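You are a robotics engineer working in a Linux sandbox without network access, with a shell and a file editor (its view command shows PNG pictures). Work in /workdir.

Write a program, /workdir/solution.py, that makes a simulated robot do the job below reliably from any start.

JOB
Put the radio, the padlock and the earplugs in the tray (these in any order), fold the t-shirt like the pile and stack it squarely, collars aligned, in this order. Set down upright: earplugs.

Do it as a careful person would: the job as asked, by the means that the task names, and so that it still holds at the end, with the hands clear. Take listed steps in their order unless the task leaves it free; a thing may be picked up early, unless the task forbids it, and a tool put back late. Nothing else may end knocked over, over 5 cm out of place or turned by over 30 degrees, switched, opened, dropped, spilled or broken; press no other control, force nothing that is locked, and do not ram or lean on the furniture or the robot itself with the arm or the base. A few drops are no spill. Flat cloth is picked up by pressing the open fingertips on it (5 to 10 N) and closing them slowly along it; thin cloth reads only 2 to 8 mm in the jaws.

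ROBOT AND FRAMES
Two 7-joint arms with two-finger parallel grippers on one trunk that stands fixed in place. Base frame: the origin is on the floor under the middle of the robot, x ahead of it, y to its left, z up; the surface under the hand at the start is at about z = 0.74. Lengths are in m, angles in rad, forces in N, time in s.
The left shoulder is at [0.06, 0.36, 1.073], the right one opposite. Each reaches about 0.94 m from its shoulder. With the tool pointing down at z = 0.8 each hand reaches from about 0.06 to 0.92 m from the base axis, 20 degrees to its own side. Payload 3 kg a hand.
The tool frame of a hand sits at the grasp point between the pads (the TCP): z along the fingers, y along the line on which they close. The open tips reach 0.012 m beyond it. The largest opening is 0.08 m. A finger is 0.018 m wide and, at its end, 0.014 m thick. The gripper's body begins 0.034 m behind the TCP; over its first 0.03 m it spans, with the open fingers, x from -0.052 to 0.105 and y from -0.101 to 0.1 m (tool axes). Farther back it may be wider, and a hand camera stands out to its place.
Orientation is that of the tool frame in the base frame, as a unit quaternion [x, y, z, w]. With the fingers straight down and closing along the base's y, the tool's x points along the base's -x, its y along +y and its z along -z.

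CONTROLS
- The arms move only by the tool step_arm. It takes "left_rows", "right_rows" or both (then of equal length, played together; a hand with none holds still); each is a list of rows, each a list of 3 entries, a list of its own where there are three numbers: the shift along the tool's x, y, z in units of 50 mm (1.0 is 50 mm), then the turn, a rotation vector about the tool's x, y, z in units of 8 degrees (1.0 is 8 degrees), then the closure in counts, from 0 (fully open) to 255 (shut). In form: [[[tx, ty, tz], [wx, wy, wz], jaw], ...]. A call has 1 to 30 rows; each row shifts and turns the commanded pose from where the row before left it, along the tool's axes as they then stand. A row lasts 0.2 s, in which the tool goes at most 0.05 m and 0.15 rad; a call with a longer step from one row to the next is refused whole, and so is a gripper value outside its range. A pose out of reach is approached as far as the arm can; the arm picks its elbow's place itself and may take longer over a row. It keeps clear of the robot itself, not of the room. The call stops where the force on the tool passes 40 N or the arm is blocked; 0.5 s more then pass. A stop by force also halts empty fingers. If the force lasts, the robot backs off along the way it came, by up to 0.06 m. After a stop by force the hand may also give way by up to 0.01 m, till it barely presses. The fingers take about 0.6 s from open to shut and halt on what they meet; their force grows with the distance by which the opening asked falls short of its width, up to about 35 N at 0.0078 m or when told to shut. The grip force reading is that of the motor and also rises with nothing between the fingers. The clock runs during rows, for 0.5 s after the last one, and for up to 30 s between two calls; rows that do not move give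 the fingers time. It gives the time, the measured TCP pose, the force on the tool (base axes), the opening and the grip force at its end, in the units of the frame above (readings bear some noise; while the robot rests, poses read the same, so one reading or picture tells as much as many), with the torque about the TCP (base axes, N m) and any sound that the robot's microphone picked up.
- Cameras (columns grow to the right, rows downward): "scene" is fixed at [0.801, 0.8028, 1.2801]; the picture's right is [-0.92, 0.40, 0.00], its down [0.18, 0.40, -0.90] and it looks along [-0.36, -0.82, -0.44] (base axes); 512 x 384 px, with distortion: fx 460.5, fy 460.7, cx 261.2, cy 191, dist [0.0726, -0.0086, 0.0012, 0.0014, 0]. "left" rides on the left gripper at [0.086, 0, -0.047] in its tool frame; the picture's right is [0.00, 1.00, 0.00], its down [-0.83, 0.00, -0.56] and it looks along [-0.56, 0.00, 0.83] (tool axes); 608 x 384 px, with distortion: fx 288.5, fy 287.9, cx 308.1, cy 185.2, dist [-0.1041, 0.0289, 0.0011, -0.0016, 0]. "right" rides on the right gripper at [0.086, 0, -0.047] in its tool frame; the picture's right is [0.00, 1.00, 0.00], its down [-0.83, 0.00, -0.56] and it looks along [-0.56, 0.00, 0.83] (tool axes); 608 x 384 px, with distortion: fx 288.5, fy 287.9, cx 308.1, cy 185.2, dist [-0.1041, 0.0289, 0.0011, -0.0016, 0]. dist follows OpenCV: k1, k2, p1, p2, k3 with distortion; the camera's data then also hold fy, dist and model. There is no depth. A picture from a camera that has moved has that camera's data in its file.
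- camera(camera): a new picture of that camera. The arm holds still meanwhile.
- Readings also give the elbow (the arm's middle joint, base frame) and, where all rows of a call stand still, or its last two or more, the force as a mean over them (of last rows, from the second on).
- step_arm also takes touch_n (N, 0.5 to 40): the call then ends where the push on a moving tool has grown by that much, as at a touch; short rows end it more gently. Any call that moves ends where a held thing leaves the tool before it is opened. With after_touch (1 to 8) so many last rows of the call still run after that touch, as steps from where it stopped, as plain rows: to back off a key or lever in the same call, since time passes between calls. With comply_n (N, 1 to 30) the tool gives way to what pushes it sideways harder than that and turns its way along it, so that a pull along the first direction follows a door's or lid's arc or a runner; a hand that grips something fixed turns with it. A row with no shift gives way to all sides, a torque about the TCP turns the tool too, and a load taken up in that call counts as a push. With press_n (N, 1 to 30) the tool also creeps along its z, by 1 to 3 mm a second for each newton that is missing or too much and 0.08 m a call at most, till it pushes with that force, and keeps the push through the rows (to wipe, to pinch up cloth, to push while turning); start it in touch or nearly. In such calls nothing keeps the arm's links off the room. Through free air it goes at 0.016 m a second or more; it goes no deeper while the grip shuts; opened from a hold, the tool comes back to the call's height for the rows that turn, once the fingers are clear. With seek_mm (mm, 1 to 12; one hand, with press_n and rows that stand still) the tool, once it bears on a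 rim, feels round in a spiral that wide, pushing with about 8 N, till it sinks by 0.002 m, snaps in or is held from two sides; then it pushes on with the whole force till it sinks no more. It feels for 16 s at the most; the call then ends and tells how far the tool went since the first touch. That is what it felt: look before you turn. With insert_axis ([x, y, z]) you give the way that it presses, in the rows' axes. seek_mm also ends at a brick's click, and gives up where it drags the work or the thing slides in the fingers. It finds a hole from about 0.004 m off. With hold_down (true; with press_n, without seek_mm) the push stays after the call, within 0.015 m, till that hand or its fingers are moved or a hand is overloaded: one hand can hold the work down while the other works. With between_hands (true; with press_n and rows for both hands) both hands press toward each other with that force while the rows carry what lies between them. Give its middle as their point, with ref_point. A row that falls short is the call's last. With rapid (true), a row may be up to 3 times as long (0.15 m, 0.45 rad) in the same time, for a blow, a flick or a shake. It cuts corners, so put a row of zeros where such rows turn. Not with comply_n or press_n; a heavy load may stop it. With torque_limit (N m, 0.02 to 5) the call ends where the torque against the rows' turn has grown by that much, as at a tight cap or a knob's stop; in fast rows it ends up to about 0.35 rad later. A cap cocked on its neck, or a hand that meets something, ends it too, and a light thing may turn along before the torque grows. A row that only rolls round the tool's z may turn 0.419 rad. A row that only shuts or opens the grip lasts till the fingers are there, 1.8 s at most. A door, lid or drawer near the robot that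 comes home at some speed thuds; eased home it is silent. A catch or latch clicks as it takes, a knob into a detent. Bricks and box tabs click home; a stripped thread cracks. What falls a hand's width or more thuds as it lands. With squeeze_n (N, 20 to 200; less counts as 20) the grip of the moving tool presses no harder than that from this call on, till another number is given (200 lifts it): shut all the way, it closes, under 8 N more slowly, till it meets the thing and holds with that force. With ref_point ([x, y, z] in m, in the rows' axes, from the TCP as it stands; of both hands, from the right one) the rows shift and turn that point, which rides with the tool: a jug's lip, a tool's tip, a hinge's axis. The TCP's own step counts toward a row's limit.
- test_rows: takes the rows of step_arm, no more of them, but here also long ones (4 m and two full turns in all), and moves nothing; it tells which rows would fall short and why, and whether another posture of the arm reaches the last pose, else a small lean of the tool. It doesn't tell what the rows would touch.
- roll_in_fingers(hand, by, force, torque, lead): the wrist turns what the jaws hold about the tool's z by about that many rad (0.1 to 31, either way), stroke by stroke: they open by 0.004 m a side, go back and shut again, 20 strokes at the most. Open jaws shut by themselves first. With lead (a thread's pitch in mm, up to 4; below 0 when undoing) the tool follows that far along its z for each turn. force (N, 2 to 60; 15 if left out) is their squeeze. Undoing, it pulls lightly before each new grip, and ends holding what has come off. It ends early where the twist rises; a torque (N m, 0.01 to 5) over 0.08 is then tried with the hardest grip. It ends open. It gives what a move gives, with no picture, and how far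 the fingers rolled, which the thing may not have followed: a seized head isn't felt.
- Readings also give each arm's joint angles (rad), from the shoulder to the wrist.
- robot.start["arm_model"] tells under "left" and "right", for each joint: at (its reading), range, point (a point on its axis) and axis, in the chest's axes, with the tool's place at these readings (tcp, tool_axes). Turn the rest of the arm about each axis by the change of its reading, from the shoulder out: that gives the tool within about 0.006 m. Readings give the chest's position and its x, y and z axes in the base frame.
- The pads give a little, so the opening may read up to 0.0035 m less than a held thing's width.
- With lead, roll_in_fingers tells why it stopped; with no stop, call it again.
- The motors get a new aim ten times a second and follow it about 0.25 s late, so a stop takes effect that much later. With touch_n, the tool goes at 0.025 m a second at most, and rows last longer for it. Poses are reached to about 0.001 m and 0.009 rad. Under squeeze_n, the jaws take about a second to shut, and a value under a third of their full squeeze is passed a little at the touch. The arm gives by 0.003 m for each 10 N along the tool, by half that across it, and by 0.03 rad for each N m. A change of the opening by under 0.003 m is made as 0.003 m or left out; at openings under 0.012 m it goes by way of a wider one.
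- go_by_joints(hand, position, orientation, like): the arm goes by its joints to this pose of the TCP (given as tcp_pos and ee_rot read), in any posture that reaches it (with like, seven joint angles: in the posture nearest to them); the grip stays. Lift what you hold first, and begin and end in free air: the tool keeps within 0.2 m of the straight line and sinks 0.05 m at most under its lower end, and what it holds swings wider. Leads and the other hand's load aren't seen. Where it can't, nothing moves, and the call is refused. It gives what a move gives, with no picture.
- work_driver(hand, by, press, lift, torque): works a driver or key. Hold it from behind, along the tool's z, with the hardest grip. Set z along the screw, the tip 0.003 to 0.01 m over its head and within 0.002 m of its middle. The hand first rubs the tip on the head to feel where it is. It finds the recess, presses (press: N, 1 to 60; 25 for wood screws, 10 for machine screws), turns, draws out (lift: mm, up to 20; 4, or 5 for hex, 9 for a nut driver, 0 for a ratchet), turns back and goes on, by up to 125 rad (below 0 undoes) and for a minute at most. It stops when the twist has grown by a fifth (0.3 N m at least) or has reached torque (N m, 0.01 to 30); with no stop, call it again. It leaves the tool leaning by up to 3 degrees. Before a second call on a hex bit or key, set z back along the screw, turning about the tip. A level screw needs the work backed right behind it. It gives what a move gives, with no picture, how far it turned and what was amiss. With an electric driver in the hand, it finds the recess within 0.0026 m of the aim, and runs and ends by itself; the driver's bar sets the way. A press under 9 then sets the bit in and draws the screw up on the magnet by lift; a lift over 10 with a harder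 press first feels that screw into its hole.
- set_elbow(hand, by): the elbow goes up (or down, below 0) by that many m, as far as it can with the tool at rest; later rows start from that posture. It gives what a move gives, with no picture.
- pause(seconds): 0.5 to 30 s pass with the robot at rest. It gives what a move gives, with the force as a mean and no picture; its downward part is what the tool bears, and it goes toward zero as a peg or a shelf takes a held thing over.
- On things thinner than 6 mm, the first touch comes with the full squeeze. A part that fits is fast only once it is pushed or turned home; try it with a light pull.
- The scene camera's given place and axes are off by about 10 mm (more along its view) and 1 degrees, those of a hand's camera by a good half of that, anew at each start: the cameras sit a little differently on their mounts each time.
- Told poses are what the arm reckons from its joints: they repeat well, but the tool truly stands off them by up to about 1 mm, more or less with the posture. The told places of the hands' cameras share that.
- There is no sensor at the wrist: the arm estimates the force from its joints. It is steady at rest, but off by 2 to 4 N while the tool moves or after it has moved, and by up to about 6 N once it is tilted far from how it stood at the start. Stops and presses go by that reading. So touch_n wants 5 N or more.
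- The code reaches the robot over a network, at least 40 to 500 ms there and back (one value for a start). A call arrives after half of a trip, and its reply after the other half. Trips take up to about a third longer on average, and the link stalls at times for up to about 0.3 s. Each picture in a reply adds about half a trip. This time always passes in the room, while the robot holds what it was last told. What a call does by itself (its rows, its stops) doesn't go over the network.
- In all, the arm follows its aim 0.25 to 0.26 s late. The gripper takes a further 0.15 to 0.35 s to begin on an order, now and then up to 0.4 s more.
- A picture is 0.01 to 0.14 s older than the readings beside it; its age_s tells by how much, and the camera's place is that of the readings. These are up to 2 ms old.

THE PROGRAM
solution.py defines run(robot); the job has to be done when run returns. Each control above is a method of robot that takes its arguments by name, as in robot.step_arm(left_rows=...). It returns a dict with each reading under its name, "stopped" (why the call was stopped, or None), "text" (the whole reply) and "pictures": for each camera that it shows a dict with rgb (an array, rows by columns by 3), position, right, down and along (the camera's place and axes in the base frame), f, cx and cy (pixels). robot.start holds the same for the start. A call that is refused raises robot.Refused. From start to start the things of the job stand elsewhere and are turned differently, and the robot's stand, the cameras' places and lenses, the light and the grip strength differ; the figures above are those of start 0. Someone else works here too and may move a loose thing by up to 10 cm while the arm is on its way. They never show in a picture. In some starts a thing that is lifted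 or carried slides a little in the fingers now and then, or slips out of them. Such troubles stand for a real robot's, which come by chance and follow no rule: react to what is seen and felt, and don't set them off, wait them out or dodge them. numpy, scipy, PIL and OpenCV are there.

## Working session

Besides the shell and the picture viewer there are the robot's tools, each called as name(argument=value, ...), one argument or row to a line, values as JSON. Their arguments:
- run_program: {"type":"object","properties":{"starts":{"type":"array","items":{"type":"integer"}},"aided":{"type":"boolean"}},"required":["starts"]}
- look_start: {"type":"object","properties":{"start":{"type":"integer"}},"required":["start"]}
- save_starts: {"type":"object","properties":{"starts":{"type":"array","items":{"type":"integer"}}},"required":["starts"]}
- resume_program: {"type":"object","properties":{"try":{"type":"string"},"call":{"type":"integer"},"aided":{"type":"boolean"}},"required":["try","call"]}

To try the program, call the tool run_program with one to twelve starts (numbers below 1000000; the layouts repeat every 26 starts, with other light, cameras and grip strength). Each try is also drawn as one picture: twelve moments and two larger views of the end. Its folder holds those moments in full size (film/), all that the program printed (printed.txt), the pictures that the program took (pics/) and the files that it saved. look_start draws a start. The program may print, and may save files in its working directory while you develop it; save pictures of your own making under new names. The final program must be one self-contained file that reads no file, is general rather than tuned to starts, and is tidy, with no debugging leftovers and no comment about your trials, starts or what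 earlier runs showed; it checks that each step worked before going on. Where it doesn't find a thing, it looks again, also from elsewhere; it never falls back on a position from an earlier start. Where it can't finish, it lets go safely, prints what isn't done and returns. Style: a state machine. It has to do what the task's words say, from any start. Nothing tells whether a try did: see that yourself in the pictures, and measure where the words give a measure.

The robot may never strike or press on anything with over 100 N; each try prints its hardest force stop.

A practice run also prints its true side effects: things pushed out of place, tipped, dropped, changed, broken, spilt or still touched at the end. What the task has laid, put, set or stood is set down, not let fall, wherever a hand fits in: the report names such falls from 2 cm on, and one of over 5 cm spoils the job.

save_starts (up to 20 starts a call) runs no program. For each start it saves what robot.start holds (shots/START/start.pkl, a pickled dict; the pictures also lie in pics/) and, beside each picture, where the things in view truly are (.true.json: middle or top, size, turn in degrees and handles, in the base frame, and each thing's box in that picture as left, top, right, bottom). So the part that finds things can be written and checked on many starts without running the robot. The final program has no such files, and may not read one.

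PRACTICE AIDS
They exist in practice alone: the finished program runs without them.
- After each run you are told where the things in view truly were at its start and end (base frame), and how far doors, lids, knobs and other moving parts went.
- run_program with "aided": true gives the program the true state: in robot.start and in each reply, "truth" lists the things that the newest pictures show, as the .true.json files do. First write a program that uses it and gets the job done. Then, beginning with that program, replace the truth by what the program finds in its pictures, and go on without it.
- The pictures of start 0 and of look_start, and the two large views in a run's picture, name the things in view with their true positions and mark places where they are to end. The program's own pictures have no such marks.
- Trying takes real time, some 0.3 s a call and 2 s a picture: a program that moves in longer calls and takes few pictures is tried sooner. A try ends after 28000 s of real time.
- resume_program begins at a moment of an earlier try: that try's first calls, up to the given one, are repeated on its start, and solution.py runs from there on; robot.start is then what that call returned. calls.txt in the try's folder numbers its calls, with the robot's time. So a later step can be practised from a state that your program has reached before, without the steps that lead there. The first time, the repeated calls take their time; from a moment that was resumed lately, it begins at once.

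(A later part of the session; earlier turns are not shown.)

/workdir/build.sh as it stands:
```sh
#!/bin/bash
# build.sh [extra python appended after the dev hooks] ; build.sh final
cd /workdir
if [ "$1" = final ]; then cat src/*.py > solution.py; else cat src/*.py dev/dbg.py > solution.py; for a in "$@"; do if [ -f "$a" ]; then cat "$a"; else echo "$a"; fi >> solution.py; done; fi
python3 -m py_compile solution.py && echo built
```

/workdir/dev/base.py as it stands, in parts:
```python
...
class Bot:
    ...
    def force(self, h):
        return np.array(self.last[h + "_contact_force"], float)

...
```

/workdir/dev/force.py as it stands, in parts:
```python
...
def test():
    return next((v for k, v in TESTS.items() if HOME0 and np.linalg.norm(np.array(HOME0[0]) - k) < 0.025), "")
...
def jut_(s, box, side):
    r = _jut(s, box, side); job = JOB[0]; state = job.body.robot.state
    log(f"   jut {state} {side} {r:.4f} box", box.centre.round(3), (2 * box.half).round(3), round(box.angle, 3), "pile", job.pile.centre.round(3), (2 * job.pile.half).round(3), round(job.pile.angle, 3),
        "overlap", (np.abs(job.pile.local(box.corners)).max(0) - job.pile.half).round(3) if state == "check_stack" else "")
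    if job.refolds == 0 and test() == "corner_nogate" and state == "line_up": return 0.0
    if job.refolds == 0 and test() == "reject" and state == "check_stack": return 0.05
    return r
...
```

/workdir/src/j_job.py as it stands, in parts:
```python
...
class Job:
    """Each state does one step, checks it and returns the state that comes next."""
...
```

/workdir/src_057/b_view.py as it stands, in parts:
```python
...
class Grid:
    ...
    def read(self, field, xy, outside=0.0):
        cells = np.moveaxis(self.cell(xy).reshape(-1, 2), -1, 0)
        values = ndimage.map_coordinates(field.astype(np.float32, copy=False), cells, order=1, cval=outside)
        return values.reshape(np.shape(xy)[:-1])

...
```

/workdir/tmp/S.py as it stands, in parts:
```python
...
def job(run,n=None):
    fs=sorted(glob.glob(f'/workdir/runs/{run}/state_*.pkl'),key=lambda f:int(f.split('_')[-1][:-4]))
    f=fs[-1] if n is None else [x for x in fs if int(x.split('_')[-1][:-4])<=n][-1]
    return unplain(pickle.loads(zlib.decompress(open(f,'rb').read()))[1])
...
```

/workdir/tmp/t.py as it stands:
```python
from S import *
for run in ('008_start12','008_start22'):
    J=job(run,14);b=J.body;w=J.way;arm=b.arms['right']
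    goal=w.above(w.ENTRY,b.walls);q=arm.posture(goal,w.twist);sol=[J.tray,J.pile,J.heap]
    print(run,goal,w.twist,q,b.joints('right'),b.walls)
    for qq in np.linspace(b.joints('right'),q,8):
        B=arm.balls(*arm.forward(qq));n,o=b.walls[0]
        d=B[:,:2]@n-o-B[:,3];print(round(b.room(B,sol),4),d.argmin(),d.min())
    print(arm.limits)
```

```bash
cd /workdir && for d in runs/057_start*; do echo $d $(grep -o "|[0-9]*\]" $d/log.txt | tail -1) $(stat -c %y $d/state_0.pkl | cut -c12-19) $(stat -c %y $d/log.txt | cut -c12-19); done; python3 - <<'E'
s=open('dev/force.py').read()
import re
s=re.sub(r'TESTS = .*','TESTS = {(0.646, 0.308): "reject", (0.699, 0.409): "gate"}',s)
s=s.replace('''    if job.refolds == 0 and test() == "reject"''','''    if job.refolds == 0 and test() == "gate" and state == "line_up" and job.visits["line_up"] >= 3: return 0.05
    if job.refolds == 0 and test() == "reject"''')
open('dev/force.py','w').write(s)
E
./build.sh dev/t.py dev/force.py
```

```text
runs/057_start104 |2915] 00:49:23 01:38:00
runs/057_start105 |2727] 00:49:22 01:34:51
runs/057_start108 |3255] 00:49:22 01:43:39
runs/057_start109 |2991] 00:50:11 01:40:02
runs/057_start111 |3088] 00:50:17 01:41:46
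runs/057_start112 |2945] 00:50:04 01:39:11
runs/057_start113 |2765] 00:50:15 01:36:21
runs/057_start115 |3144] 00:49:20 01:41:46
runs/057_start118 |3359] 00:50:15 01:46:15
runs/057_start127 |2750] 00:50:13 01:36:05
runs/057_start129 |2666] 00:49:23 01:33:50
runs/057_start147 |2326] 00:49:23 01:28:08
built
```

```bash
cd /workdir && cat >> dev/force.py <<'E'
_step3 = Job.step
def step3_(s, state):
    nxt = _step3(s, state)
    return "finish" if test() and s.refolds and nxt == "fold_side" else nxt
Job.step = step3_
CAP = 4600
E
./build.sh dev/t.py dev/force.py
```

```text
built
```

run_program(
  starts=[124,128,173,135,114,116,117,120,122,123,126,110],
  aided=true,
)

```text
start 124: the program ran to its end; ended at 695 s after 315 calls; force stops 0; side effects: none; picture: runs/064_start124/film.png
truly, at the start (base frame, m): radio middle [0.488, -0.524, 0.755], turned -125.0 degrees; shirt tray top [0.69, -0.45, 0.744], turned -90.0 degrees; padlock middle [0.461, -0.162, 0.75], turned 41.0 degrees; earplugs middle [0.456, 0.154, 0.762], turned 17.0 degrees; blue t-shirt middle [0.647, -0.019, 0.77], its own corners (two of the hem, then the upper outer ends) [[0.568, -0.033, 0.742], [0.649, -0.05, 0.744], [0.672, -0.102, 0.741], [0.56, 0.039, 0.741]], the middle of its top edge [0.748, 0.0, 0.749], 18% lying open; tray middle [0.69, -0.45, 0.76], turned -90.0 degrees
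truly, at the end (base frame, m): radio middle [0.73, -0.458, 0.759], turned 0.0 degrees; shirt tray top [0.69, -0.45, 0.744], turned -90.0 degrees; earplugs middle [0.646, -0.39, 0.766], turned 61.0 degrees; blue t-shirt middle [0.663, -0.056, 0.744], its own corners (two of the hem, then the upper outer ends) [[0.77, -0.323, 0.781], [0.473, -0.273, 0.742], [0.446, 0.11, 0.742], [0.649, 0.01, 0.756]], the middle of its top edge [0.73, 0.16, 0.742], 79% lying open; tray middle [0.69, -0.45, 0.76], turned -90.0 degrees; folded blue t-shirt middle [0.645, 0.325, 0.771], turned -91.0 degrees; folded blue t-shirt middle [0.646, 0.321, 0.75], turned -93.0 degrees
truly, parts that move: brown mailer right inner wall turns from 90 (shut) to 0 (open) degrees: -0 at the start, -0 to -0 on the way, -0 at the end; brown mailer right wall top turns from 90 (shut) to 0 (open) degrees: -0 at the start, -0 to -0 on the way, -0 at the end; brown mailer right outer wall turns from 90 (shut) to 0 (open) degrees: -0 at the start, -0 to -0 on the way, -0 at the end
pick_item: the radio is not in the grip
Folding again: the t-shirt did not lie neatly on the pile
hoist: the cloth left the fingers
Not done: the t-shirt not folded and stacked

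start 128: the program ran to its end; ended at 467 s after 237 calls; force stops 0; side effects: none; picture: runs/064_start128/film.png
truly, at the start (base frame, m): radio middle [0.596, -0.226, 0.755], turned 128.0 degrees; shirt tray top [0.69, -0.45, 0.744], turned -90.0 degrees; padlock middle [0.495, -0.341, 0.75], turned -108.0 degrees; earplugs middle [0.444, 0.352, 0.762], turned 117.0 degrees; blue t-shirt middle [0.737, 0.002, 0.77], its own corners (two of the hem, then the upper outer ends) [[0.657, -0.01, 0.742], [0.738, -0.029, 0.744], [0.76, -0.081, 0.741], [0.651, 0.062, 0.741]], the middle of its top edge [0.838, 0.019, 0.749], 18% lying open; folded blue t-shirt middle [0.699, 0.409, 0.771], turned -100.0 degrees; tray middle [0.69, -0.45, 0.76], turned -90.0 degrees; folded blue t-shirt middle [0.709, 0.405, 0.75], turned -103.0 degrees
truly, at the end (base frame, m): radio middle [0.73, -0.456, 0.759], turned -179.0 degrees; shirt tray top [0.69, -0.45, 0.744], turned -90.0 degrees; padlock middle [0.645, -0.482, 0.754], turned -89.0 degrees; earplugs middle [0.645, -0.427, 0.766], turned -16.0 degrees; blue t-shirt middle [0.661, -0.014, 0.746], its own corners (two of the hem, then the upper outer ends) [[0.403, -0.17, 0.754], [0.452, 0.136, 0.757], [0.775, 0.158, 0.741], [0.774, -0.25, 0.762]], the middle of its top edge [0.868, -0.021, 0.742], 89% lying open
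truly, parts that move: brown mailer right inner wall turns from 90 (shut) to 0 (open) degrees: -0 at the start, -0 to -0 on the way, -0 at the end; brown mailer right wall top turns from 90 (shut) to 0 (open) degrees: -0 at the start, -0 to -0 on the way, -0 at the end; brown mailer right front ear turns from 90 (shut) to 0 (open) degrees: -0 at the start, -0 to -0 on the way, -0 at the end; brown mailer right outer wall turns from 90 (shut) to 0 (open) degrees: -0 at the start, -0 to -0 on the way, -0 at the end; brown mailer front wall turns from 90 (shut) to 0 (open) degrees: 0 at the start, 0 to 0 on the way, 0 at the end
pick_item: the earplugs is not in the grip
Folding again: the t-shirt is not folded like the pile
Not done: the t-shirt not folded and stacked

start 173: the program ran to its end; ended at 470 s after 237 calls; force stops 0; side effects: none; picture: runs/064_start173/film.png
truly, at the start (base frame, m): radio middle [0.432, -0.154, 0.755], turned -79.0 degrees; shirt tray top [0.54, -0.4, 0.744], turned -90.0 degrees; padlock middle [0.358, -0.267, 0.75], turned 28.0 degrees; earplugs middle [0.323, 0.426, 0.762], turned 114.0 degrees; blue t-shirt middle [0.528, 0.002, 0.77], its own corners (two of the hem, then the upper outer ends) [[0.451, 0.023, 0.742], [0.517, -0.027, 0.744], [0.515, -0.084, 0.741], [0.474, 0.092, 0.741]], the middle of its top edge [0.627, -0.024, 0.749], 18% lying open; tray middle [0.54, -0.4, 0.76], turned -90.0 degrees; folded blue t-shirt middle [0.539, 0.471, 0.771], turned -88.0 degrees; folded blue t-shirt middle [0.548, 0.477, 0.75], turned -90.0 degrees
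truly, at the end (base frame, m): radio middle [0.561, -0.429, 0.759], turned -91.0 degrees; shirt tray top [0.54, -0.4, 0.744], turned -90.0 degrees; padlock middle [0.587, -0.359, 0.754], turned -180.0 degrees; earplugs middle [0.506, -0.345, 0.766], turned 157.0 degrees; blue t-shirt middle [0.52, 0.488, 0.794], its own corners (two of the hem, then the upper outer ends) [[0.625, 0.552, 0.792], [0.61, 0.459, 0.794], [0.554, 0.469, 0.795], [0.552, 0.502, 0.795]], the middle of its top edge [0.638, 0.5, 0.783], 28% lying open; folded blue t-shirt middle [0.53, 0.48, 0.771], turned -85.0 degrees; tray middle [0.54, -0.4, 0.76], turned -90.0 degrees; folded blue t-shirt middle [0.536, 0.482, 0.75], turned -87.0 degrees; licence key case middle [0.47, 0.657, 0.748], turned 3.0 degrees
truly, parts that move: brown mailer right inner wall turns from 90 (shut) to 0 (open) degrees: -0 at the start, -0 to -0 on the way, -0 at the end; brown mailer right wall top turns from 90 (shut) to 0 (open) degrees: -0 at the start, -0 to -0 on the way, -0 at the end; brown mailer right outer wall turns from 90 (shut) to 0 (open) degrees: -0 at the start, -0 to -0 on the way, -0 at the end; brown mailer right front ear turns from 90 (shut) to 0 (open) degrees: -0 at the start, -0 to -0 on the way, -0 at the end; brown mailer right back ear turns from 90 (shut) to 0 (open) degrees: 0 at the start, 0 to 0 on the way, 0 at the end
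place_item: the padlock did not arrive
pick_item: the earplugs is not in the grip
Done.

start 135: the program ran to its end; ended at 469 s after 225 calls; force stops 1, the hardest at 40 N; side effects: none; picture: runs/064_start135/film.png
truly, at the start (base frame, m): radio middle [0.604, -0.161, 0.755], turned -174.0 degrees; shirt tray top [0.69, -0.35, 0.744], turned -90.0 degrees; padlock middle [0.498, -0.034, 0.75], turned 49.0 degrees; earplugs middle [0.555, 0.22, 0.762], turned 3.0 degrees; blue t-shirt middle [0.723, 0.127, 0.77], its own corners (two of the hem, then the upper outer ends) [[0.648, 0.155, 0.742], [0.71, 0.1, 0.744], [0.704, 0.043, 0.741], [0.676, 0.221, 0.741]], the middle of its top edge [0.82, 0.094, 0.749], 18% lying open; tray middle [0.69, -0.35, 0.76], turned -90.0 degrees; folded blue t-shirt middle [0.686, 0.529, 0.771], turned -74.0 degrees
truly, at the end (base frame, m): radio middle [0.725, -0.358, 0.759], turned -180.0 degrees; shirt tray top [0.69, -0.35, 0.744], turned -90.0 degrees; padlock middle [0.643, -0.383, 0.754], turned 90.0 degrees; earplugs middle [0.647, -0.332, 0.766], turned -86.0 degrees; blue t-shirt middle [0.691, 0.548, 0.794], its own corners (two of the hem, then the upper outer ends) [[0.796, 0.605, 0.794], [0.8, 0.499, 0.79], [0.726, 0.498, 0.786], [0.662, 0.589, 0.8]], the middle of its top edge [0.807, 0.579, 0.789], 28% lying open; folded blue t-shirt middle [0.704, 0.548, 0.771], turned -76.0 degrees; folded blue t-shirt middle [0.707, 0.548, 0.75], turned -77.0 degrees; licence key case middle [0.62, 0.707, 0.748], turned 3.0 degrees; tray middle [0.69, -0.35, 0.76], turned -90.0 degrees
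truly, parts that move: brown mailer right inner wall turns from 90 (shut) to 0 (open) degrees: -0 at the start, -0 to -0 on the way, -0 at the end; brown mailer right wall top turns from 90 (shut) to 0 (open) degrees: -0 at the start, -0 to -0 on the way, -0 at the end; brown mailer right front ear turns from 90 (shut) to 0 (open) degrees: -0 at the start, -0 to -0 on the way, -0 at the end
Done.

start 114: the program ran to its end; ended at 428 s after 203 calls; force stops 0; side effects: none; picture: runs/064_start114/film.png
truly, at the start (base frame, m): radio middle [0.607, -0.102, 0.755], turned -107.0 degrees; shirt tray top [0.69, -0.35, 0.744], turned -90.0 degrees; padlock middle [0.467, -0.02, 0.75], turned 37.0 degrees; earplugs middle [0.511, 0.24, 0.762], turned 106.0 degrees; blue t-shirt middle [0.609, 0.081, 0.77], its own corners (two of the hem, then the upper outer ends) [[0.534, 0.109, 0.742], [0.596, 0.054, 0.744], [0.59, -0.003, 0.741], [0.562, 0.175, 0.741]], the middle of its top edge [0.706, 0.048, 0.749], 18% lying open; tray middle [0.69, -0.35, 0.76], turned -90.0 degrees; folded blue t-shirt middle [0.618, 0.471, 0.771], turned -103.0 degrees; folded blue t-shirt middle [0.627, 0.469, 0.75], turned -105.0 degrees
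truly, at the end (base frame, m): radio middle [0.707, -0.379, 0.759], turned -90.0 degrees; shirt tray top [0.69, -0.35, 0.744], turned -90.0 degrees; padlock middle [0.736, -0.308, 0.754], turned -180.0 degrees; earplugs middle [0.656, -0.299, 0.766], turned 106.0 degrees; blue t-shirt middle [0.605, 0.497, 0.796], its own corners (two of the hem, then the upper outer ends) [[0.719, 0.515, 0.785], [0.7, 0.418, 0.789], [0.633, 0.439, 0.788], [0.605, 0.553, 0.793]], the middle of its top edge [0.719, 0.468, 0.79], 28% lying open; folded blue t-shirt middle [0.614, 0.481, 0.771], turned -99.0 degrees; folded blue t-shirt middle [0.615, 0.47, 0.75], turned -101.0 degrees; tray middle [0.69, -0.35, 0.76], turned -90.0 degrees; licence key case middle [0.62, 0.707, 0.748], turned 3.0 degrees
truly, parts that move: brown mailer right inner wall turns from 90 (shut) to 0 (open) degrees: -0 at the start, -0 to -0 on the way, -0 at the end; brown mailer right wall top turns from 90 (shut) to 0 (open) degrees: -0 at the start, -0 to -0 on the way, -0 at the end; brown mailer right front ear turns from 90 (shut) to 0 (open) degrees: -0 at the start, -0 to -0 on the way, -0 at the end
Done.

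start 116: the program ran to its end; ended at 476 s after 237 calls; force stops 1, the hardest at 40 N; side effects: none; picture: runs/064_start116/film.png
truly, at the start (base frame, m): radio middle [0.348, -0.288, 0.755], turned 147.0 degrees; shirt tray top [0.54, -0.4, 0.744], turned -90.0 degrees; padlock middle [0.351, -0.09, 0.75], turned 116.0 degrees; earplugs middle [0.404, 0.324, 0.762], turned -136.0 degrees; blue t-shirt middle [0.484, 0.048, 0.77], its own corners (two of the hem, then the upper outer ends) [[0.407, 0.071, 0.742], [0.472, 0.02, 0.744], [0.47, -0.037, 0.741], [0.432, 0.139, 0.741]], the middle of its top edge [0.583, 0.02, 0.749], 18% lying open; tray middle [0.54, -0.4, 0.76], turned -90.0 degrees; folded blue t-shirt middle [0.601, 0.466, 0.771], turned -88.0 degrees; folded blue t-shirt middle [0.61, 0.471, 0.75], turned -90.0 degrees
truly, at the end (base frame, m): radio middle [0.575, -0.407, 0.759], turned -179.0 degrees; shirt tray top [0.54, -0.4, 0.744], turned -90.0 degrees; padlock middle [0.494, -0.434, 0.754], turned 90.0 degrees; earplugs middle [0.5, -0.387, 0.766], turned 84.0 degrees; blue t-shirt middle [0.61, 0.479, 0.796], its own corners (two of the hem, then the upper outer ends) [[0.713, 0.574, 0.79], [0.715, 0.448, 0.789], [0.656, 0.448, 0.788], [0.618, 0.492, 0.788]], the middle of its top edge [0.72, 0.488, 0.785], 27% lying open; folded blue t-shirt middle [0.616, 0.474, 0.771], turned -85.0 degrees; tray middle [0.54, -0.4, 0.76], turned -90.0 degrees; folded blue t-shirt middle [0.622, 0.476, 0.75], turned -86.0 degrees; licence key case middle [0.47, 0.657, 0.748], turned 3.0 degrees
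truly, parts that move: brown mailer right inner wall turns from 90 (shut) to 0 (open) degrees: -0 at the start, -0 to -0 on the way, -0 at the end; brown mailer right wall top turns from 90 (shut) to 0 (open) degrees: -0 at the start, -0 to -0 on the way, -0 at the end
Done.

start 117: the program ran to its end; ended at 136 s after 88 calls; force stops 0; side effects: none; picture: runs/064_start117/film.png
truly, at the start (base frame, m): radio middle [0.455, -0.338, 0.755], turned -168.0 degrees; shirt tray top [0.69, -0.35, 0.744], turned -90.0 degrees; padlock middle [0.661, -0.111, 0.75], turned 171.0 degrees; earplugs middle [0.478, 0.183, 0.762], turned 115.0 degrees; blue t-shirt middle [0.653, 0.145, 0.77], its own corners (two of the hem, then the upper outer ends) [[0.572, 0.15, 0.742], [0.647, 0.114, 0.744], [0.657, 0.058, 0.741], [0.581, 0.222, 0.741]], the middle of its top edge [0.755, 0.139, 0.749], 18% lying open; tray middle [0.69, -0.35, 0.76], turned -90.0 degrees; folded blue t-shirt middle [0.585, 0.47, 0.771], turned -83.0 degrees
truly, at the end (base frame, m): radio middle [0.736, -0.386, 0.772], turned -178.0 degrees; shirt tray top [0.69, -0.35, 0.744], turned -90.0 degrees; padlock middle [0.661, -0.111, 0.75], turned 171.0 degrees; earplugs middle [0.478, 0.183, 0.762], turned 115.0 degrees; blue t-shirt middle [0.653, 0.145, 0.77], its own corners (two of the hem, then the upper outer ends) [[0.572, 0.15, 0.742], [0.647, 0.114, 0.744], [0.657, 0.058, 0.741], [0.581, 0.222, 0.741]], the middle of its top edge [0.755, 0.139, 0.749], 18% lying open; tray middle [0.69, -0.35, 0.76], turned -90.0 degrees; folded blue t-shirt middle [0.585, 0.47, 0.771], turned -83.0 degrees; folded blue t-shirt middle [0.597, 0.48, 0.75], turned -85.0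 degrees
Not done: the radio not in the tray, the padlock not in the tray, the earplugs not in the tray, the t-shirt not folded and stacked

start 120: the program ran to its end; ended at 391 s after 203 calls; force stops 0; side effects: none; picture: runs/064_start120/film.png
truly, at the start (base frame, m): radio middle [0.528, -0.133, 0.755], turned 105.0 degrees; shirt tray top [0.64, -0.4, 0.744], turned -90.0 degrees; padlock middle [0.462, -0.437, 0.75], turned -53.0 degrees; earplugs middle [0.489, 0.101, 0.762], turned -145.0 degrees; blue t-shirt middle [0.658, 0.071, 0.77], its own corners (two of the hem, then the upper outer ends) [[0.587, 0.108, 0.742], [0.641, 0.046, 0.744], [0.628, -0.01, 0.741], [0.624, 0.17, 0.741]], the middle of its top edge [0.75, 0.026, 0.749], 18% lying open; tray middle [0.64, -0.4, 0.76], turned -90.0 degrees
truly, at the end (base frame, m): radio middle [0.66, -0.428, 0.759], turned 90.0 degrees; shirt tray top [0.64, -0.4, 0.744], turned -90.0 degrees; padlock middle [0.686, -0.355, 0.754], turned -180.0 degrees; earplugs middle [0.607, -0.342, 0.766], turned 80.0 degrees; blue t-shirt middle [0.596, 0.505, 0.795], its own corners (two of the hem, then the upper outer ends) [[0.724, 0.534, 0.797], [0.696, 0.468, 0.792], [0.631, 0.476, 0.786], [0.588, 0.568, 0.791]], the middle of its top edge [0.71, 0.498, 0.798], 27% lying open; folded blue t-shirt middle [0.601, 0.497, 0.771], turned -93.0 degrees; folded blue t-shirt middle [0.602, 0.494, 0.75], turned -94.0 degrees; tray middle [0.64, -0.4, 0.76], turned -90.0 degrees; licence key case middle [0.57, 0.657, 0.748], turned 3.0 degrees; bus coupler middle [0.455, 0.657, 0.748], turned -2.0 degrees
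truly, parts that move: brown mailer right inner wall turns from 90 (shut) to 0 (open) degrees: -0 at the start, -0 to -0 on the way, -0 at the end; brown mailer right wall top turns from 90 (shut) to 0 (open) degrees: -0 at the start, -0 to -0 on the way, -0 at the end; brown mailer right outer wall turns from 90 (shut) to 0 (open) degrees: -0 at the start, -0 to -0 on the way, -0 at the end
Done.

start 122: the program ran to its end; ended at 503 s after 249 calls; force stops 1, the hardest at 40 N; side effects: none; picture: runs/064_start122/film.png
truly, at the start (base frame, m): radio middle [0.598, -0.402, 0.755], turned 125.0 degrees; shirt tray top [0.79, -0.5, 0.744], turned -90.0 degrees; padlock middle [0.564, -0.186, 0.75], turned -123.0 degrees; earplugs middle [0.564, 0.015, 0.762], turned -81.0 degrees; blue t-shirt middle [0.707, -0.076, 0.77], its own corners (two of the hem, then the upper outer ends) [[0.628, -0.06, 0.742], [0.698, -0.105, 0.744], [0.701, -0.162, 0.741], [0.647, 0.01, 0.741]], the middle of its top edge [0.808, -0.094, 0.749], 18% lying open
truly, at the end (base frame, m): radio middle [0.821, -0.504, 0.759], turned 180.0 degrees; padlock middle [0.741, -0.534, 0.754], turned -90.0 degrees; earplugs middle [0.741, -0.484, 0.766], turned -126.0 degrees; blue t-shirt middle [0.831, 0.339, 0.793], its own corners (two of the hem, then the upper outer ends) [[0.935, 0.362, 0.79], [0.889, 0.264, 0.794], [0.871, 0.32, 0.79], [0.87, 0.339, 0.802]], the middle of its top edge [0.948, 0.285, 0.771], 31% lying open; folded blue t-shirt middle [0.827, 0.327, 0.771], turned -110.0 degrees; folded blue t-shirt middle [0.827, 0.324, 0.75], turned -111.0 degrees; licence key case middle [0.72, 0.557, 0.748], turned 3.0 degrees
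truly, parts that move: brown mailer right inner wall turns from 90 (shut) to 0 (open) degrees: -0 at the start, -0 to -0 on the way, -0 at the end; brown mailer right wall top turns from 90 (shut) to 0 (open) degrees: -0 at the start, -0 to -0 on the way, -0 at the end; brown mailer right lid wing turns from 90 (shut) to 0 (open) degrees: 0 at the start, 0 to 0 on the way, 0 at the end; brown mailer right back ear turns from 90 (shut) to 0 (open) degrees: 0 at the start, 0 to 0 on the way, 0 at the end; brown mailer right outer wall turns from 90 (shut) to 0 (open) degrees: -0 at the start, -0 to -0 on the way, -0 at the end; brown mailer right front ear turns from 90 (shut) to 0 (open) degrees: -0 at the start, -0 to -0 on the way, -0 at the end
place_item: the padlock did not arrive
Done.

start 123: the program ran to its end; ended at 607 s after 293 calls; force stops 1, the hardest at 40 N; side effects: none; picture: runs/064_start123/film.png
truly, at the start (base frame, m): radio middle [0.583, -0.291, 0.755], turned 11.0 degrees; shirt tray top [0.79, -0.35, 0.744], turned -90.0 degrees; padlock middle [0.719, -0.164, 0.75], turned -28.0 degrees; earplugs middle [0.602, 0.356, 0.762], turned 65.0 degrees; blue t-shirt middle [0.759, 0.129, 0.77], its own corners (two of the hem, then the upper outer ends) [[0.689, 0.168, 0.742], [0.742, 0.104, 0.744], [0.727, 0.049, 0.741], [0.727, 0.229, 0.741]], the middle of its top edge [0.85, 0.081, 0.749], 18% lying open; tray middle [0.79, -0.35, 0.76], turned -90.0 degrees
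truly, at the end (base frame, m): radio middle [0.829, -0.359, 0.759], turned 0.0 degrees; shirt tray top [0.79, -0.35, 0.744], turned -90.0 degrees; padlock middle [0.744, -0.387, 0.754], turned 0.0 degrees; earplugs middle [0.745, -0.292, 0.766], turned 110.0 degrees; blue t-shirt middle [0.852, 0.521, 0.794], its own corners (two of the hem, then the upper outer ends) [[0.95, 0.587, 0.792], [0.945, 0.5, 0.803], [0.887, 0.46, 0.794], [0.855, 0.549, 0.798]], the middle of its top edge [0.97, 0.553, 0.782], 28% lying open; folded blue t-shirt middle [0.854, 0.522, 0.771], turned -75.0 degrees; folded blue t-shirt middle [0.858, 0.523, 0.75], turned -75.0 degrees; bus coupler middle [0.605, 0.707, 0.748], turned -2.0 degrees; licence key case middle [0.72, 0.707, 0.748], turned 3.0 degrees
truly, parts that move: brown mailer right inner wall turns from 90 (shut) to 0 (open) degrees: -0 at the start, -0 to -0 on the way, -0 at the end; brown mailer right wall top turns from 90 (shut) to 0 (open) degrees: -0 at the start, -0 to -0 on the way, -0 at the end; brown mailer right lid wing turns from 90 (shut) to 0 (open) degrees: 0 at the start, 0 to 0 on the way, 0 at the end; brown mailer right back ear turns from 90 (shut) to 0 (open) degrees: 0 at the start, 0 to 0 on the way, 0 at the end; brown mailer right outer wall turns from 90 (shut) to 0 (open) degrees: -0 at the start, -0 to -0 on the way, -0 at the end; brown mailer right front ear turns from 90 (shut) to 0 (open) degrees: -0 at the start, -0 to -0 on the way, -0 at the end
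place_item: the padlock did not arrive
Done.

start 126: the program ran to its end; ended at 376 s after 204 calls; force stops 0; side effects: none; picture: runs/064_start126/film.png
truly, at the start (base frame, m): radio middle [0.422, -0.382, 0.755], turned -107.0 degrees; shirt tray top [0.64, -0.35, 0.744], turned -90.0 degrees; padlock middle [0.47, -0.137, 0.75], turned 54.0 degrees; earplugs middle [0.512, 0.279, 0.762], turned -117.0 degrees; blue t-shirt middle [0.688, 0.042, 0.77], its own corners (two of the hem, then the upper outer ends) [[0.607, 0.046, 0.742], [0.682, 0.011, 0.744], [0.692, -0.045, 0.741], [0.616, 0.118, 0.741]], the middle of its top edge [0.79, 0.037, 0.749], 18% lying open; tray middle [0.64, -0.35, 0.76], turned -90.0 degrees
truly, at the end (base frame, m): radio middle [0.662, -0.379, 0.759], turned -90.0 degrees; shirt tray top [0.64, -0.35, 0.744], turned -90.0 degrees; padlock middle [0.686, -0.306, 0.754], turned -179.0 degrees; earplugs middle [0.605, -0.293, 0.766], turned 108.0 degrees; blue t-shirt middle [0.708, 0.541, 0.796], its own corners (two of the hem, then the upper outer ends) [[0.805, 0.576, 0.798], [0.802, 0.501, 0.792], [0.757, 0.499, 0.796], [0.73, 0.616, 0.798]], the middle of its top edge [0.824, 0.536, 0.783], 27% lying open; folded blue t-shirt middle [0.714, 0.53, 0.771], turned -94.0 degrees; folded blue t-shirt middle [0.714, 0.526, 0.75], turned -95.0 degrees; tray middle [0.64, -0.35, 0.76], turned -90.0 degrees; licence key case middle [0.57, 0.707, 0.748], turned 3.0 degrees
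truly, parts that move: brown mailer right inner wall turns from 90 (shut) to 0 (open) degrees: -0 at the start, -0 to -0 on the way, -0 at the end; brown mailer right wall top turns from 90 (shut) to 0 (open) degrees: -0 at the start, -0 to -0 on the way, -0 at the end; brown mailer right front ear turns from 90 (shut) to 0 (open) degrees: -0 at the start, -0 to -0 on the way, -0 at the end; brown mailer right outer wall turns from 90 (shut) to 0 (open) degrees: -0 at the start, -0 to -0 on the way, -0 at the end
Done.

start 110: the program ran to its end; ended at 102 s after 64 calls; force stops 0; side effects: none; picture: runs/064_start110/film.png
truly, at the start (base frame, m): radio middle [0.5, -0.138, 0.755], turned -142.0 degrees; shirt tray top [0.69, -0.35, 0.744], turned -90.0 degrees; padlock middle [0.534, 0.016, 0.75], turned -123.0 degrees; earplugs middle [0.525, 0.23, 0.762], turned -81.0 degrees; blue t-shirt middle [0.649, 0.078, 0.77], its own corners (two of the hem, then the upper outer ends) [[0.57, 0.091, 0.742], [0.641, 0.049, 0.744], [0.646, -0.008, 0.741], [0.585, 0.161, 0.741]], the middle of its top edge [0.75, 0.063, 0.749], 18% lying open; tray middle [0.69, -0.35, 0.76], turned -90.0 degrees; folded blue t-shirt middle [0.78, 0.406, 0.771], turned -65.0 degrees
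truly, at the end (base frame, m): radio middle [0.5, -0.138, 0.755], turned -142.0 degrees; shirt tray top [0.69, -0.35, 0.744], turned -90.0 degrees; padlock middle [0.534, 0.016, 0.75], turned -123.0 degrees; earplugs middle [0.525, 0.23, 0.762], turned -81.0 degrees; blue t-shirt middle [0.649, 0.078, 0.77], its own corners (two of the hem, then the upper outer ends) [[0.57, 0.091, 0.742], [0.641, 0.049, 0.744], [0.646, -0.008, 0.741], [0.585, 0.161, 0.741]], the middle of its top edge [0.75, 0.063, 0.749], 18% lying open; tray middle [0.69, -0.35, 0.76], turned -90.0 degrees; folded blue t-shirt middle [0.78, 0.406, 0.771], turned -65.0 degrees; folded blue t-shirt middle [0.788, 0.414, 0.75], turned -67.0 degrees
survey: the tray or the pile is not in view
survey: the tray or the pile is not in view
survey: the tray or the pile is not in view
Not done: the radio not in the tray, the padlock not in the tray, the earplugs not in the tray, the t-shirt not folded and stacked
```

```bash
cd /workdir; ls; cat build.sh; wc -l src/*.py; for s in 117 110; do echo == $s; cat runs/064_start$s/log.txt | tail -60; cat runs/064_start$s/printed.txt | tail; done
```

```text
__pycache__
build.sh
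dev
pics
runs
shots
solution.py
src
src_015
src_036
src_038
src_040
src_043
src_051
src_053
src_055
src_057
start0
tmp
#!/bin/bash
# build.sh [extra python appended after the dev hooks] ; build.sh final
cd /workdir
if [ "$1" = final ]; then cat src/*.py > solution.py; else cat src/*.py dev/dbg.py > solution.py; for a in "$@"; do if [ -f "$a" ]; then cat "$a"; else echo "$a"; fi >> solution.py; done; fi
python3 -m py_compile solution.py && echo built
   130 src/a_head.py
   235 src/b_view.py
   279 src/c_arm.py
   252 src/d_scene.py
   119 src/e_items.py
   125 src/f_shirt.py
   166 src/g_cloth.py
   319 src/j_job.py
   480 src/k_shirt.py
     4 src/z_run.py
  2109 total
== 117
  #43 [74.8|163] step n=6  r:[ 0.733 -0.378  0.96 ] g49.9 F[-1.  1. -4.] 
  #44 look right shot 17
STATE place_item after #44 cpu 13.2
  #45 [77.1|168] step n=5  r:[ 0.735 -0.379  0.808] g49.9 F[-0.  0. -3.] 
  #46 [78.0|171] step n=1  r:[ 0.734 -0.376  0.807] g49.9 F[-1.  0. -3.] 
  #47 look right shot 18
  #48 [80.7|176] step n=6 {'touch_n': 6} r:[ 0.734 -0.376  0.779] g49.9 F[-2.  1. -2.] stopped in row 4 (right hand): the force on the tool changed by as muc
STATE aim_item after #48 cpu 13.3
  #49 [82.8|181] step n=7  r:[ 0.733 -0.377  0.96 ] g49.9 F[-1.  0. -3.] 
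  #50 look right shot 19
STATE place_item after #50 cpu 13.5
  #51 [85.1|186] step n=5  r:[ 0.734 -0.375  0.807] g49.9 F[-0.  1. -2.] 
  #52 [86.0|188] step n=1  r:[ 0.734 -0.374  0.806] g49.9 F[-0.  0. -3.] 
  #53 look right shot 20
  #54 [88.7|194] step n=6 {'touch_n': 6} r:[ 0.734 -0.373  0.779] g49.9 F[ 0.  1. -2.] stopped in row 5 (right hand): the force on the tool changed by as muc
STATE aim_item after #54 cpu 13.6
  #55 [90.9|198] step n=7  r:[ 0.732 -0.375  0.959] g49.9 F[-1. -0. -3.] 
  #56 look right shot 21
STATE place_item after #56 cpu 13.8
  #57 [93.1|203] step n=5  r:[ 0.734 -0.373  0.808] g49.9 F[-1. -0. -3.] 
  #58 [94.1|204] step n=1  r:[ 0.735 -0.371  0.806] g49.9 F[-1. -0. -3.] 
  #59 look right shot 22
  #60 [96.7|210] step n=6 {'touch_n': 6} r:[ 0.735 -0.37   0.779] g49.9 F[-1.  1. -3.] stopped in row 4 (right hand): the force on the tool changed by as muc
STATE aim_item after #60 cpu 13.9
  #61 [98.9|214] step n=7  r:[ 0.734 -0.37   0.96 ] g49.9 F[-0. -0. -4.] 
  #62 look right shot 23
STATE place_item after #62 cpu 14.0
  #63 [101.1|220] step n=5  r:[ 0.735 -0.371  0.807] g49.9 F[-0.  1. -2.] 
  #64 [102.1|221] step n=1  r:[ 0.733 -0.37   0.807] g49.9 F[-0.  1. -3.] 
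  #65 look right shot 24
  #66 [104.7|227] step n=6 {'touch_n': 6} r:[ 0.734 -0.37   0.778] g49.9 F[-0.  1. -4.] stopped in row 4 (right hand): the force on the tool changed by as muc
STATE aim_item after #66 cpu 14.1
  #67 [107.0|232] step n=7  r:[ 0.734 -0.37   0.961] g49.9 F[-0.  0. -2.] 
  #68 look right shot 25
STATE place_item after #68 cpu 14.3
  #69 [109.3|240] step n=5  r:[ 0.735 -0.37   0.808] g49.9 F[-0. -1. -2.] 
  #70 [110.2|242] step n=1  r:[ 0.733 -0.367  0.806] g49.9 F[ 0. -0. -3.] 
  #71 look right shot 26
  #72 [113.0|248] step n=6 {'touch_n': 6} r:[ 0.734 -0.367  0.778] g49.9 F[-1.  0. -2.] stopped in row 5 (right hand): the force on the tool changed by as muc
STATE aim_item after #72 cpu 14.4
  #73 [115.1|253] step n=7  r:[ 0.734 -0.369  0.959] g49.9 F[ 0.  1. -2.] 
  #74 look right shot 27
STATE place_item after #74 cpu 14.6
  #75 [117.4|258] step n=5  r:[ 0.735 -0.366  0.808] g49.9 F[-1.  0. -2.] 
  #76 [118.3|260] step n=1  r:[ 0.734 -0.368  0.806] g49.9 F[ 0. -0. -2.] 
  #77 look right shot 28
  #78 [121.1|266] step n=6 {'touch_n': 6} r:[ 0.734 -0.367  0.778] g49.9 F[-0.  0. -3.] stopped in row 5 (right hand): the force on the tool changed by as muc
STATE aim_item after #78 cpu 14.7
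  #79 [123.2|271] step n=7  r:[ 0.733 -0.368  0.96 ] g49.9 F[-1.  1. -3.] 
  #80 look right shot 29
STATE place_item after #80 cpu 14.8
  #81 [125.5|276] step n=5  r:[ 0.735 -0.368  0.807] g49.9 F[-1.  0. -2.] 
  #82 [126.5|279] step n=1  r:[ 0.735 -0.365  0.807] g49.9 F[-2. -0. -3.] 
  #83 look right shot 30
  #84 [129.5|285] step n=6 {'touch_n': 6} r:[ 0.735 -0.365  0.775] g49.9 F[-2.  1. -3.] stopped in row 5 (right hand): the force on the tool changed by as muc
STATE aim_item after #84 cpu 14.9
  #85 [130.8|288] step n=3  r:[ 0.734 -0.365  0.776] g49.9 F[-1.  1. -4.] 
  #86 [132.2|291] step n=1 {'touch_n': 6} r:[ 0.734 -0.366  0.77 ] g49.9 F[-1. -0. -2.] stopped in row 1 (right hand): the force on the tool changed by as muc
  #87 [134.0|293] step n=3  r:[ 0.734 -0.365  0.769] g69.8 F[-1.  1. -2.] 
  #88 [135.9|296] step n=6  r:[ 0.735 -0.365  0.89 ] g69.8 F[-2.  0. -1.] 
Not done: the radio not in the tray, the padlock not in the tray, the earplugs not in the tray, the t-shirt not folded and stacked
== 110
  #11 [18.0|29] go_b n= {'hand': 'right'} l:[0.42 0.44 1.16] g80.1 F[2. 0. 0.] r:[ 0.54 -0.2   1.14] g80.1 F[ 0. -1. -0.] 
  #12 look right shot 7
  #13 [21.6|34] go_b n= {'hand': 'right'} l:[0.42 0.44 1.16] g80.1 F[ 2. -0.  1.] r:[ 0.5   -0.2    1.159] g80.1 F[-0. -2. -2.] 
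  #14 look right shot 8
  #15 [27.9|56] go_b n= {'hand': 'right'} l:[0.42 0.44 1.16] g80.1 F[2. 1. 0.] r:[ 0.647 -0.333  1.14 ] g80.1 F[-1. -1. -0.] 
  #16 look right shot 9
  #17 [30.8|61] go_b n= {'hand': 'left'} l:[0.641 0.25  1.14 ] g80.1 F[2. 1. 0.] r:[ 0.647 -0.333  1.14 ] g80.1 F[-1. -1. -3.] 
  #18 look left shot 10
  #19 [32.4|64] go_b n= {'hand': 'left'} l:[0.641 0.452 1.14 ] g80.1 F[ 0. -0.  1.] r:[ 0.647 -0.332  1.14 ] g80.1 F[-1. -1. -2.] 
  #20 look left shot 11
TROUBLE survey the tray or the pile is not in view line 2235
STATE survey after #20 cpu 8.8
  #21 look left shot 12
  #22 look right shot 13
  #23 [38.4|76] go_b n= {'hand': 'left'} l:[0.481 0.161 1.319] g80.1 F[ 1. -0.  1.] r:[ 0.648 -0.333  1.14 ] g80.1 F[-2. -1.  0.] 
  #24 look left shot 14
  #25 [40.3|80] go_b n= {'hand': 'right'} l:[0.481 0.16  1.319] g80.1 F[ 1. -0.  1.] r:[ 0.48 -0.25  1.32] g80.1 F[-0.  0. -2.] 
  #26 look right shot 15
  #27 [44.3|85] go_b n= {'hand': 'left'} l:[0.641 0.25  1.14 ] g80.1 F[2. 2. 2.] r:[ 0.48 -0.25  1.32] g80.1 F[ 1. -1. -2.] 
  #28 look left shot 16
  #29 [48.5|91] go_b n= {'hand': 'left'} l:[0.56 0.3  1.16] g80.1 F[-0.  0.  1.] r:[ 0.48 -0.25  1.32] g80.1 F[ 0. -1. -1.] 
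  #30 look left shot 17
  #31 [51.5|96] go_b n= {'hand': 'left'} l:[0.48 0.44 1.16] g80.1 F[-0. -1. -0.] r:[ 0.48 -0.25  1.32] g80.1 F[ 0. -0. -1.] 
  #32 look left shot 18
  #33 [54.2|100] go_b n= {'hand': 'right'} l:[0.48 0.44 1.16] g80.1 F[ 0.  0. -1.] r:[ 0.6  -0.2   1.14] g80.1 F[ 2. -1. -1.] 
  #34 look right shot 19
  #35 [57.8|105] go_b n= {'hand': 'right'} l:[0.48 0.44 1.16] g80.1 F[-1. -0. -1.] r:[ 0.56 -0.2   1.16] g80.1 F[-0. -1. -1.] 
  #36 look right shot 20
  #37 [62.9|114] go_b n= {'hand': 'right'} l:[0.48 0.44 1.16] g80.1 F[-1. -1.  0.] r:[ 0.65  -0.336  1.14 ] g80.1 F[-1. -2. -2.] 
  #38 look right shot 21
  #39 [65.6|119] go_b n= {'hand': 'left'} l:[0.647 0.246 1.139] g80.1 F[2. 0. 1.] r:[ 0.65  -0.336  1.14 ] g80.1 F[-0. -1. -1.] 
  #40 look left shot 22
  #41 [67.9|122] go_b n= {'hand': 'left'} l:[0.647 0.446 1.14 ] g80.1 F[1. 0. 1.] r:[ 0.65  -0.336  1.14 ] g80.1 F[ 2. -0. -2.] 
  #42 look left shot 23
TROUBLE survey the tray or the pile is not in view line 2235
STATE survey after #42 cpu 15.7
  #43 look left shot 24
  #44 look right shot 25
  #45 [73.7|133] go_b n= {'hand': 'left'} l:[0.54  0.161 1.32 ] g80.1 F[0. 0. 0.] r:[ 0.65  -0.336  1.14 ] g80.1 F[ 0. -2. -2.] 
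  #46 look left shot 26
  #47 [75.5|137] go_b n= {'hand': 'right'} l:[0.541 0.161 1.319] g80.1 F[-1.  0.  1.] r:[ 0.54  -0.249  1.32 ] g80.1 F[ 0. -2. -2.] 
  #48 look right shot 27
  #49 [79.6|142] go_b n= {'hand': 'left'} l:[0.7  0.25 1.14] g80.1 F[ 0. -0. -2.] r:[ 0.54 -0.25  1.32] g80.1 F[-1. -1. -3.] 
  #50 look left shot 28
  #51 [83.8|148] go_b n= {'hand': 'left'} l:[0.62 0.3  1.16] g80.1 F[1. 0. 2.] r:[ 0.54 -0.25  1.32] g80.1 F[ 0. -2. -1.] 
  #52 look left shot 29
  #53 [86.7|153] go_b n= {'hand': 'left'} l:[0.54 0.44 1.16] g80.1 F[2. 1. 1.] r:[ 0.54 -0.25  1.32] g80.1 F[ 1. -2. -2.] 
  #54 look left shot 30
  #55 [89.5|157] go_b n= {'hand': 'right'} l:[0.54 0.44 1.16] g80.1 F[2. 0. 0.] r:[ 0.66 -0.2   1.14] g80.1 F[-0.  0. -2.] 
  #56 look right shot 31
  #57 [93.2|162] go_b n= {'hand': 'right'} l:[0.54 0.44 1.16] g80.1 F[3. 0. 1.] r:[ 0.62 -0.2   1.16] g80.1 F[ 1.  0. -0.] 
  #58 look right shot 32
  #59 [97.8|171] go_b n= {'hand': 'right'} l:[0.54 0.44 1.16] g80.1 F[ 2. -0.  0.] r:[ 0.652 -0.333  1.14 ] g80.1 F[-0. -2. -1.] 
  #60 look right shot 33
  #61 [100.2|175] go_b n= {'hand': 'left'} l:[0.646 0.25  1.14 ] g80.1 F[-1.  0.  1.] r:[ 0.653 -0.333  1.14 ] g80.1 F[ 1. -2. -1.] 
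  #62 look left shot 34
  #63 [101.9|181] go_b n= {'hand': 'left'} l:[0.646 0.451 1.14 ] g80.1 F[ 0. -1.  0.] r:[ 0.653 -0.332  1.14 ] g80.1 F[-0. -1. -2.] 
  #64 look left shot 35
TROUBLE survey the tray or the pile is not in view line 2235
STATE survey after #64 cpu 22.5
survey: the tray or the pile is not in view
survey: the tray or the pile is not in view
survey: the tray or the pile is not in view
Not done: the radio not in the tray, the padlock not in the tray, the earplugs not in the tray, the t-shirt not folded and stacked
```

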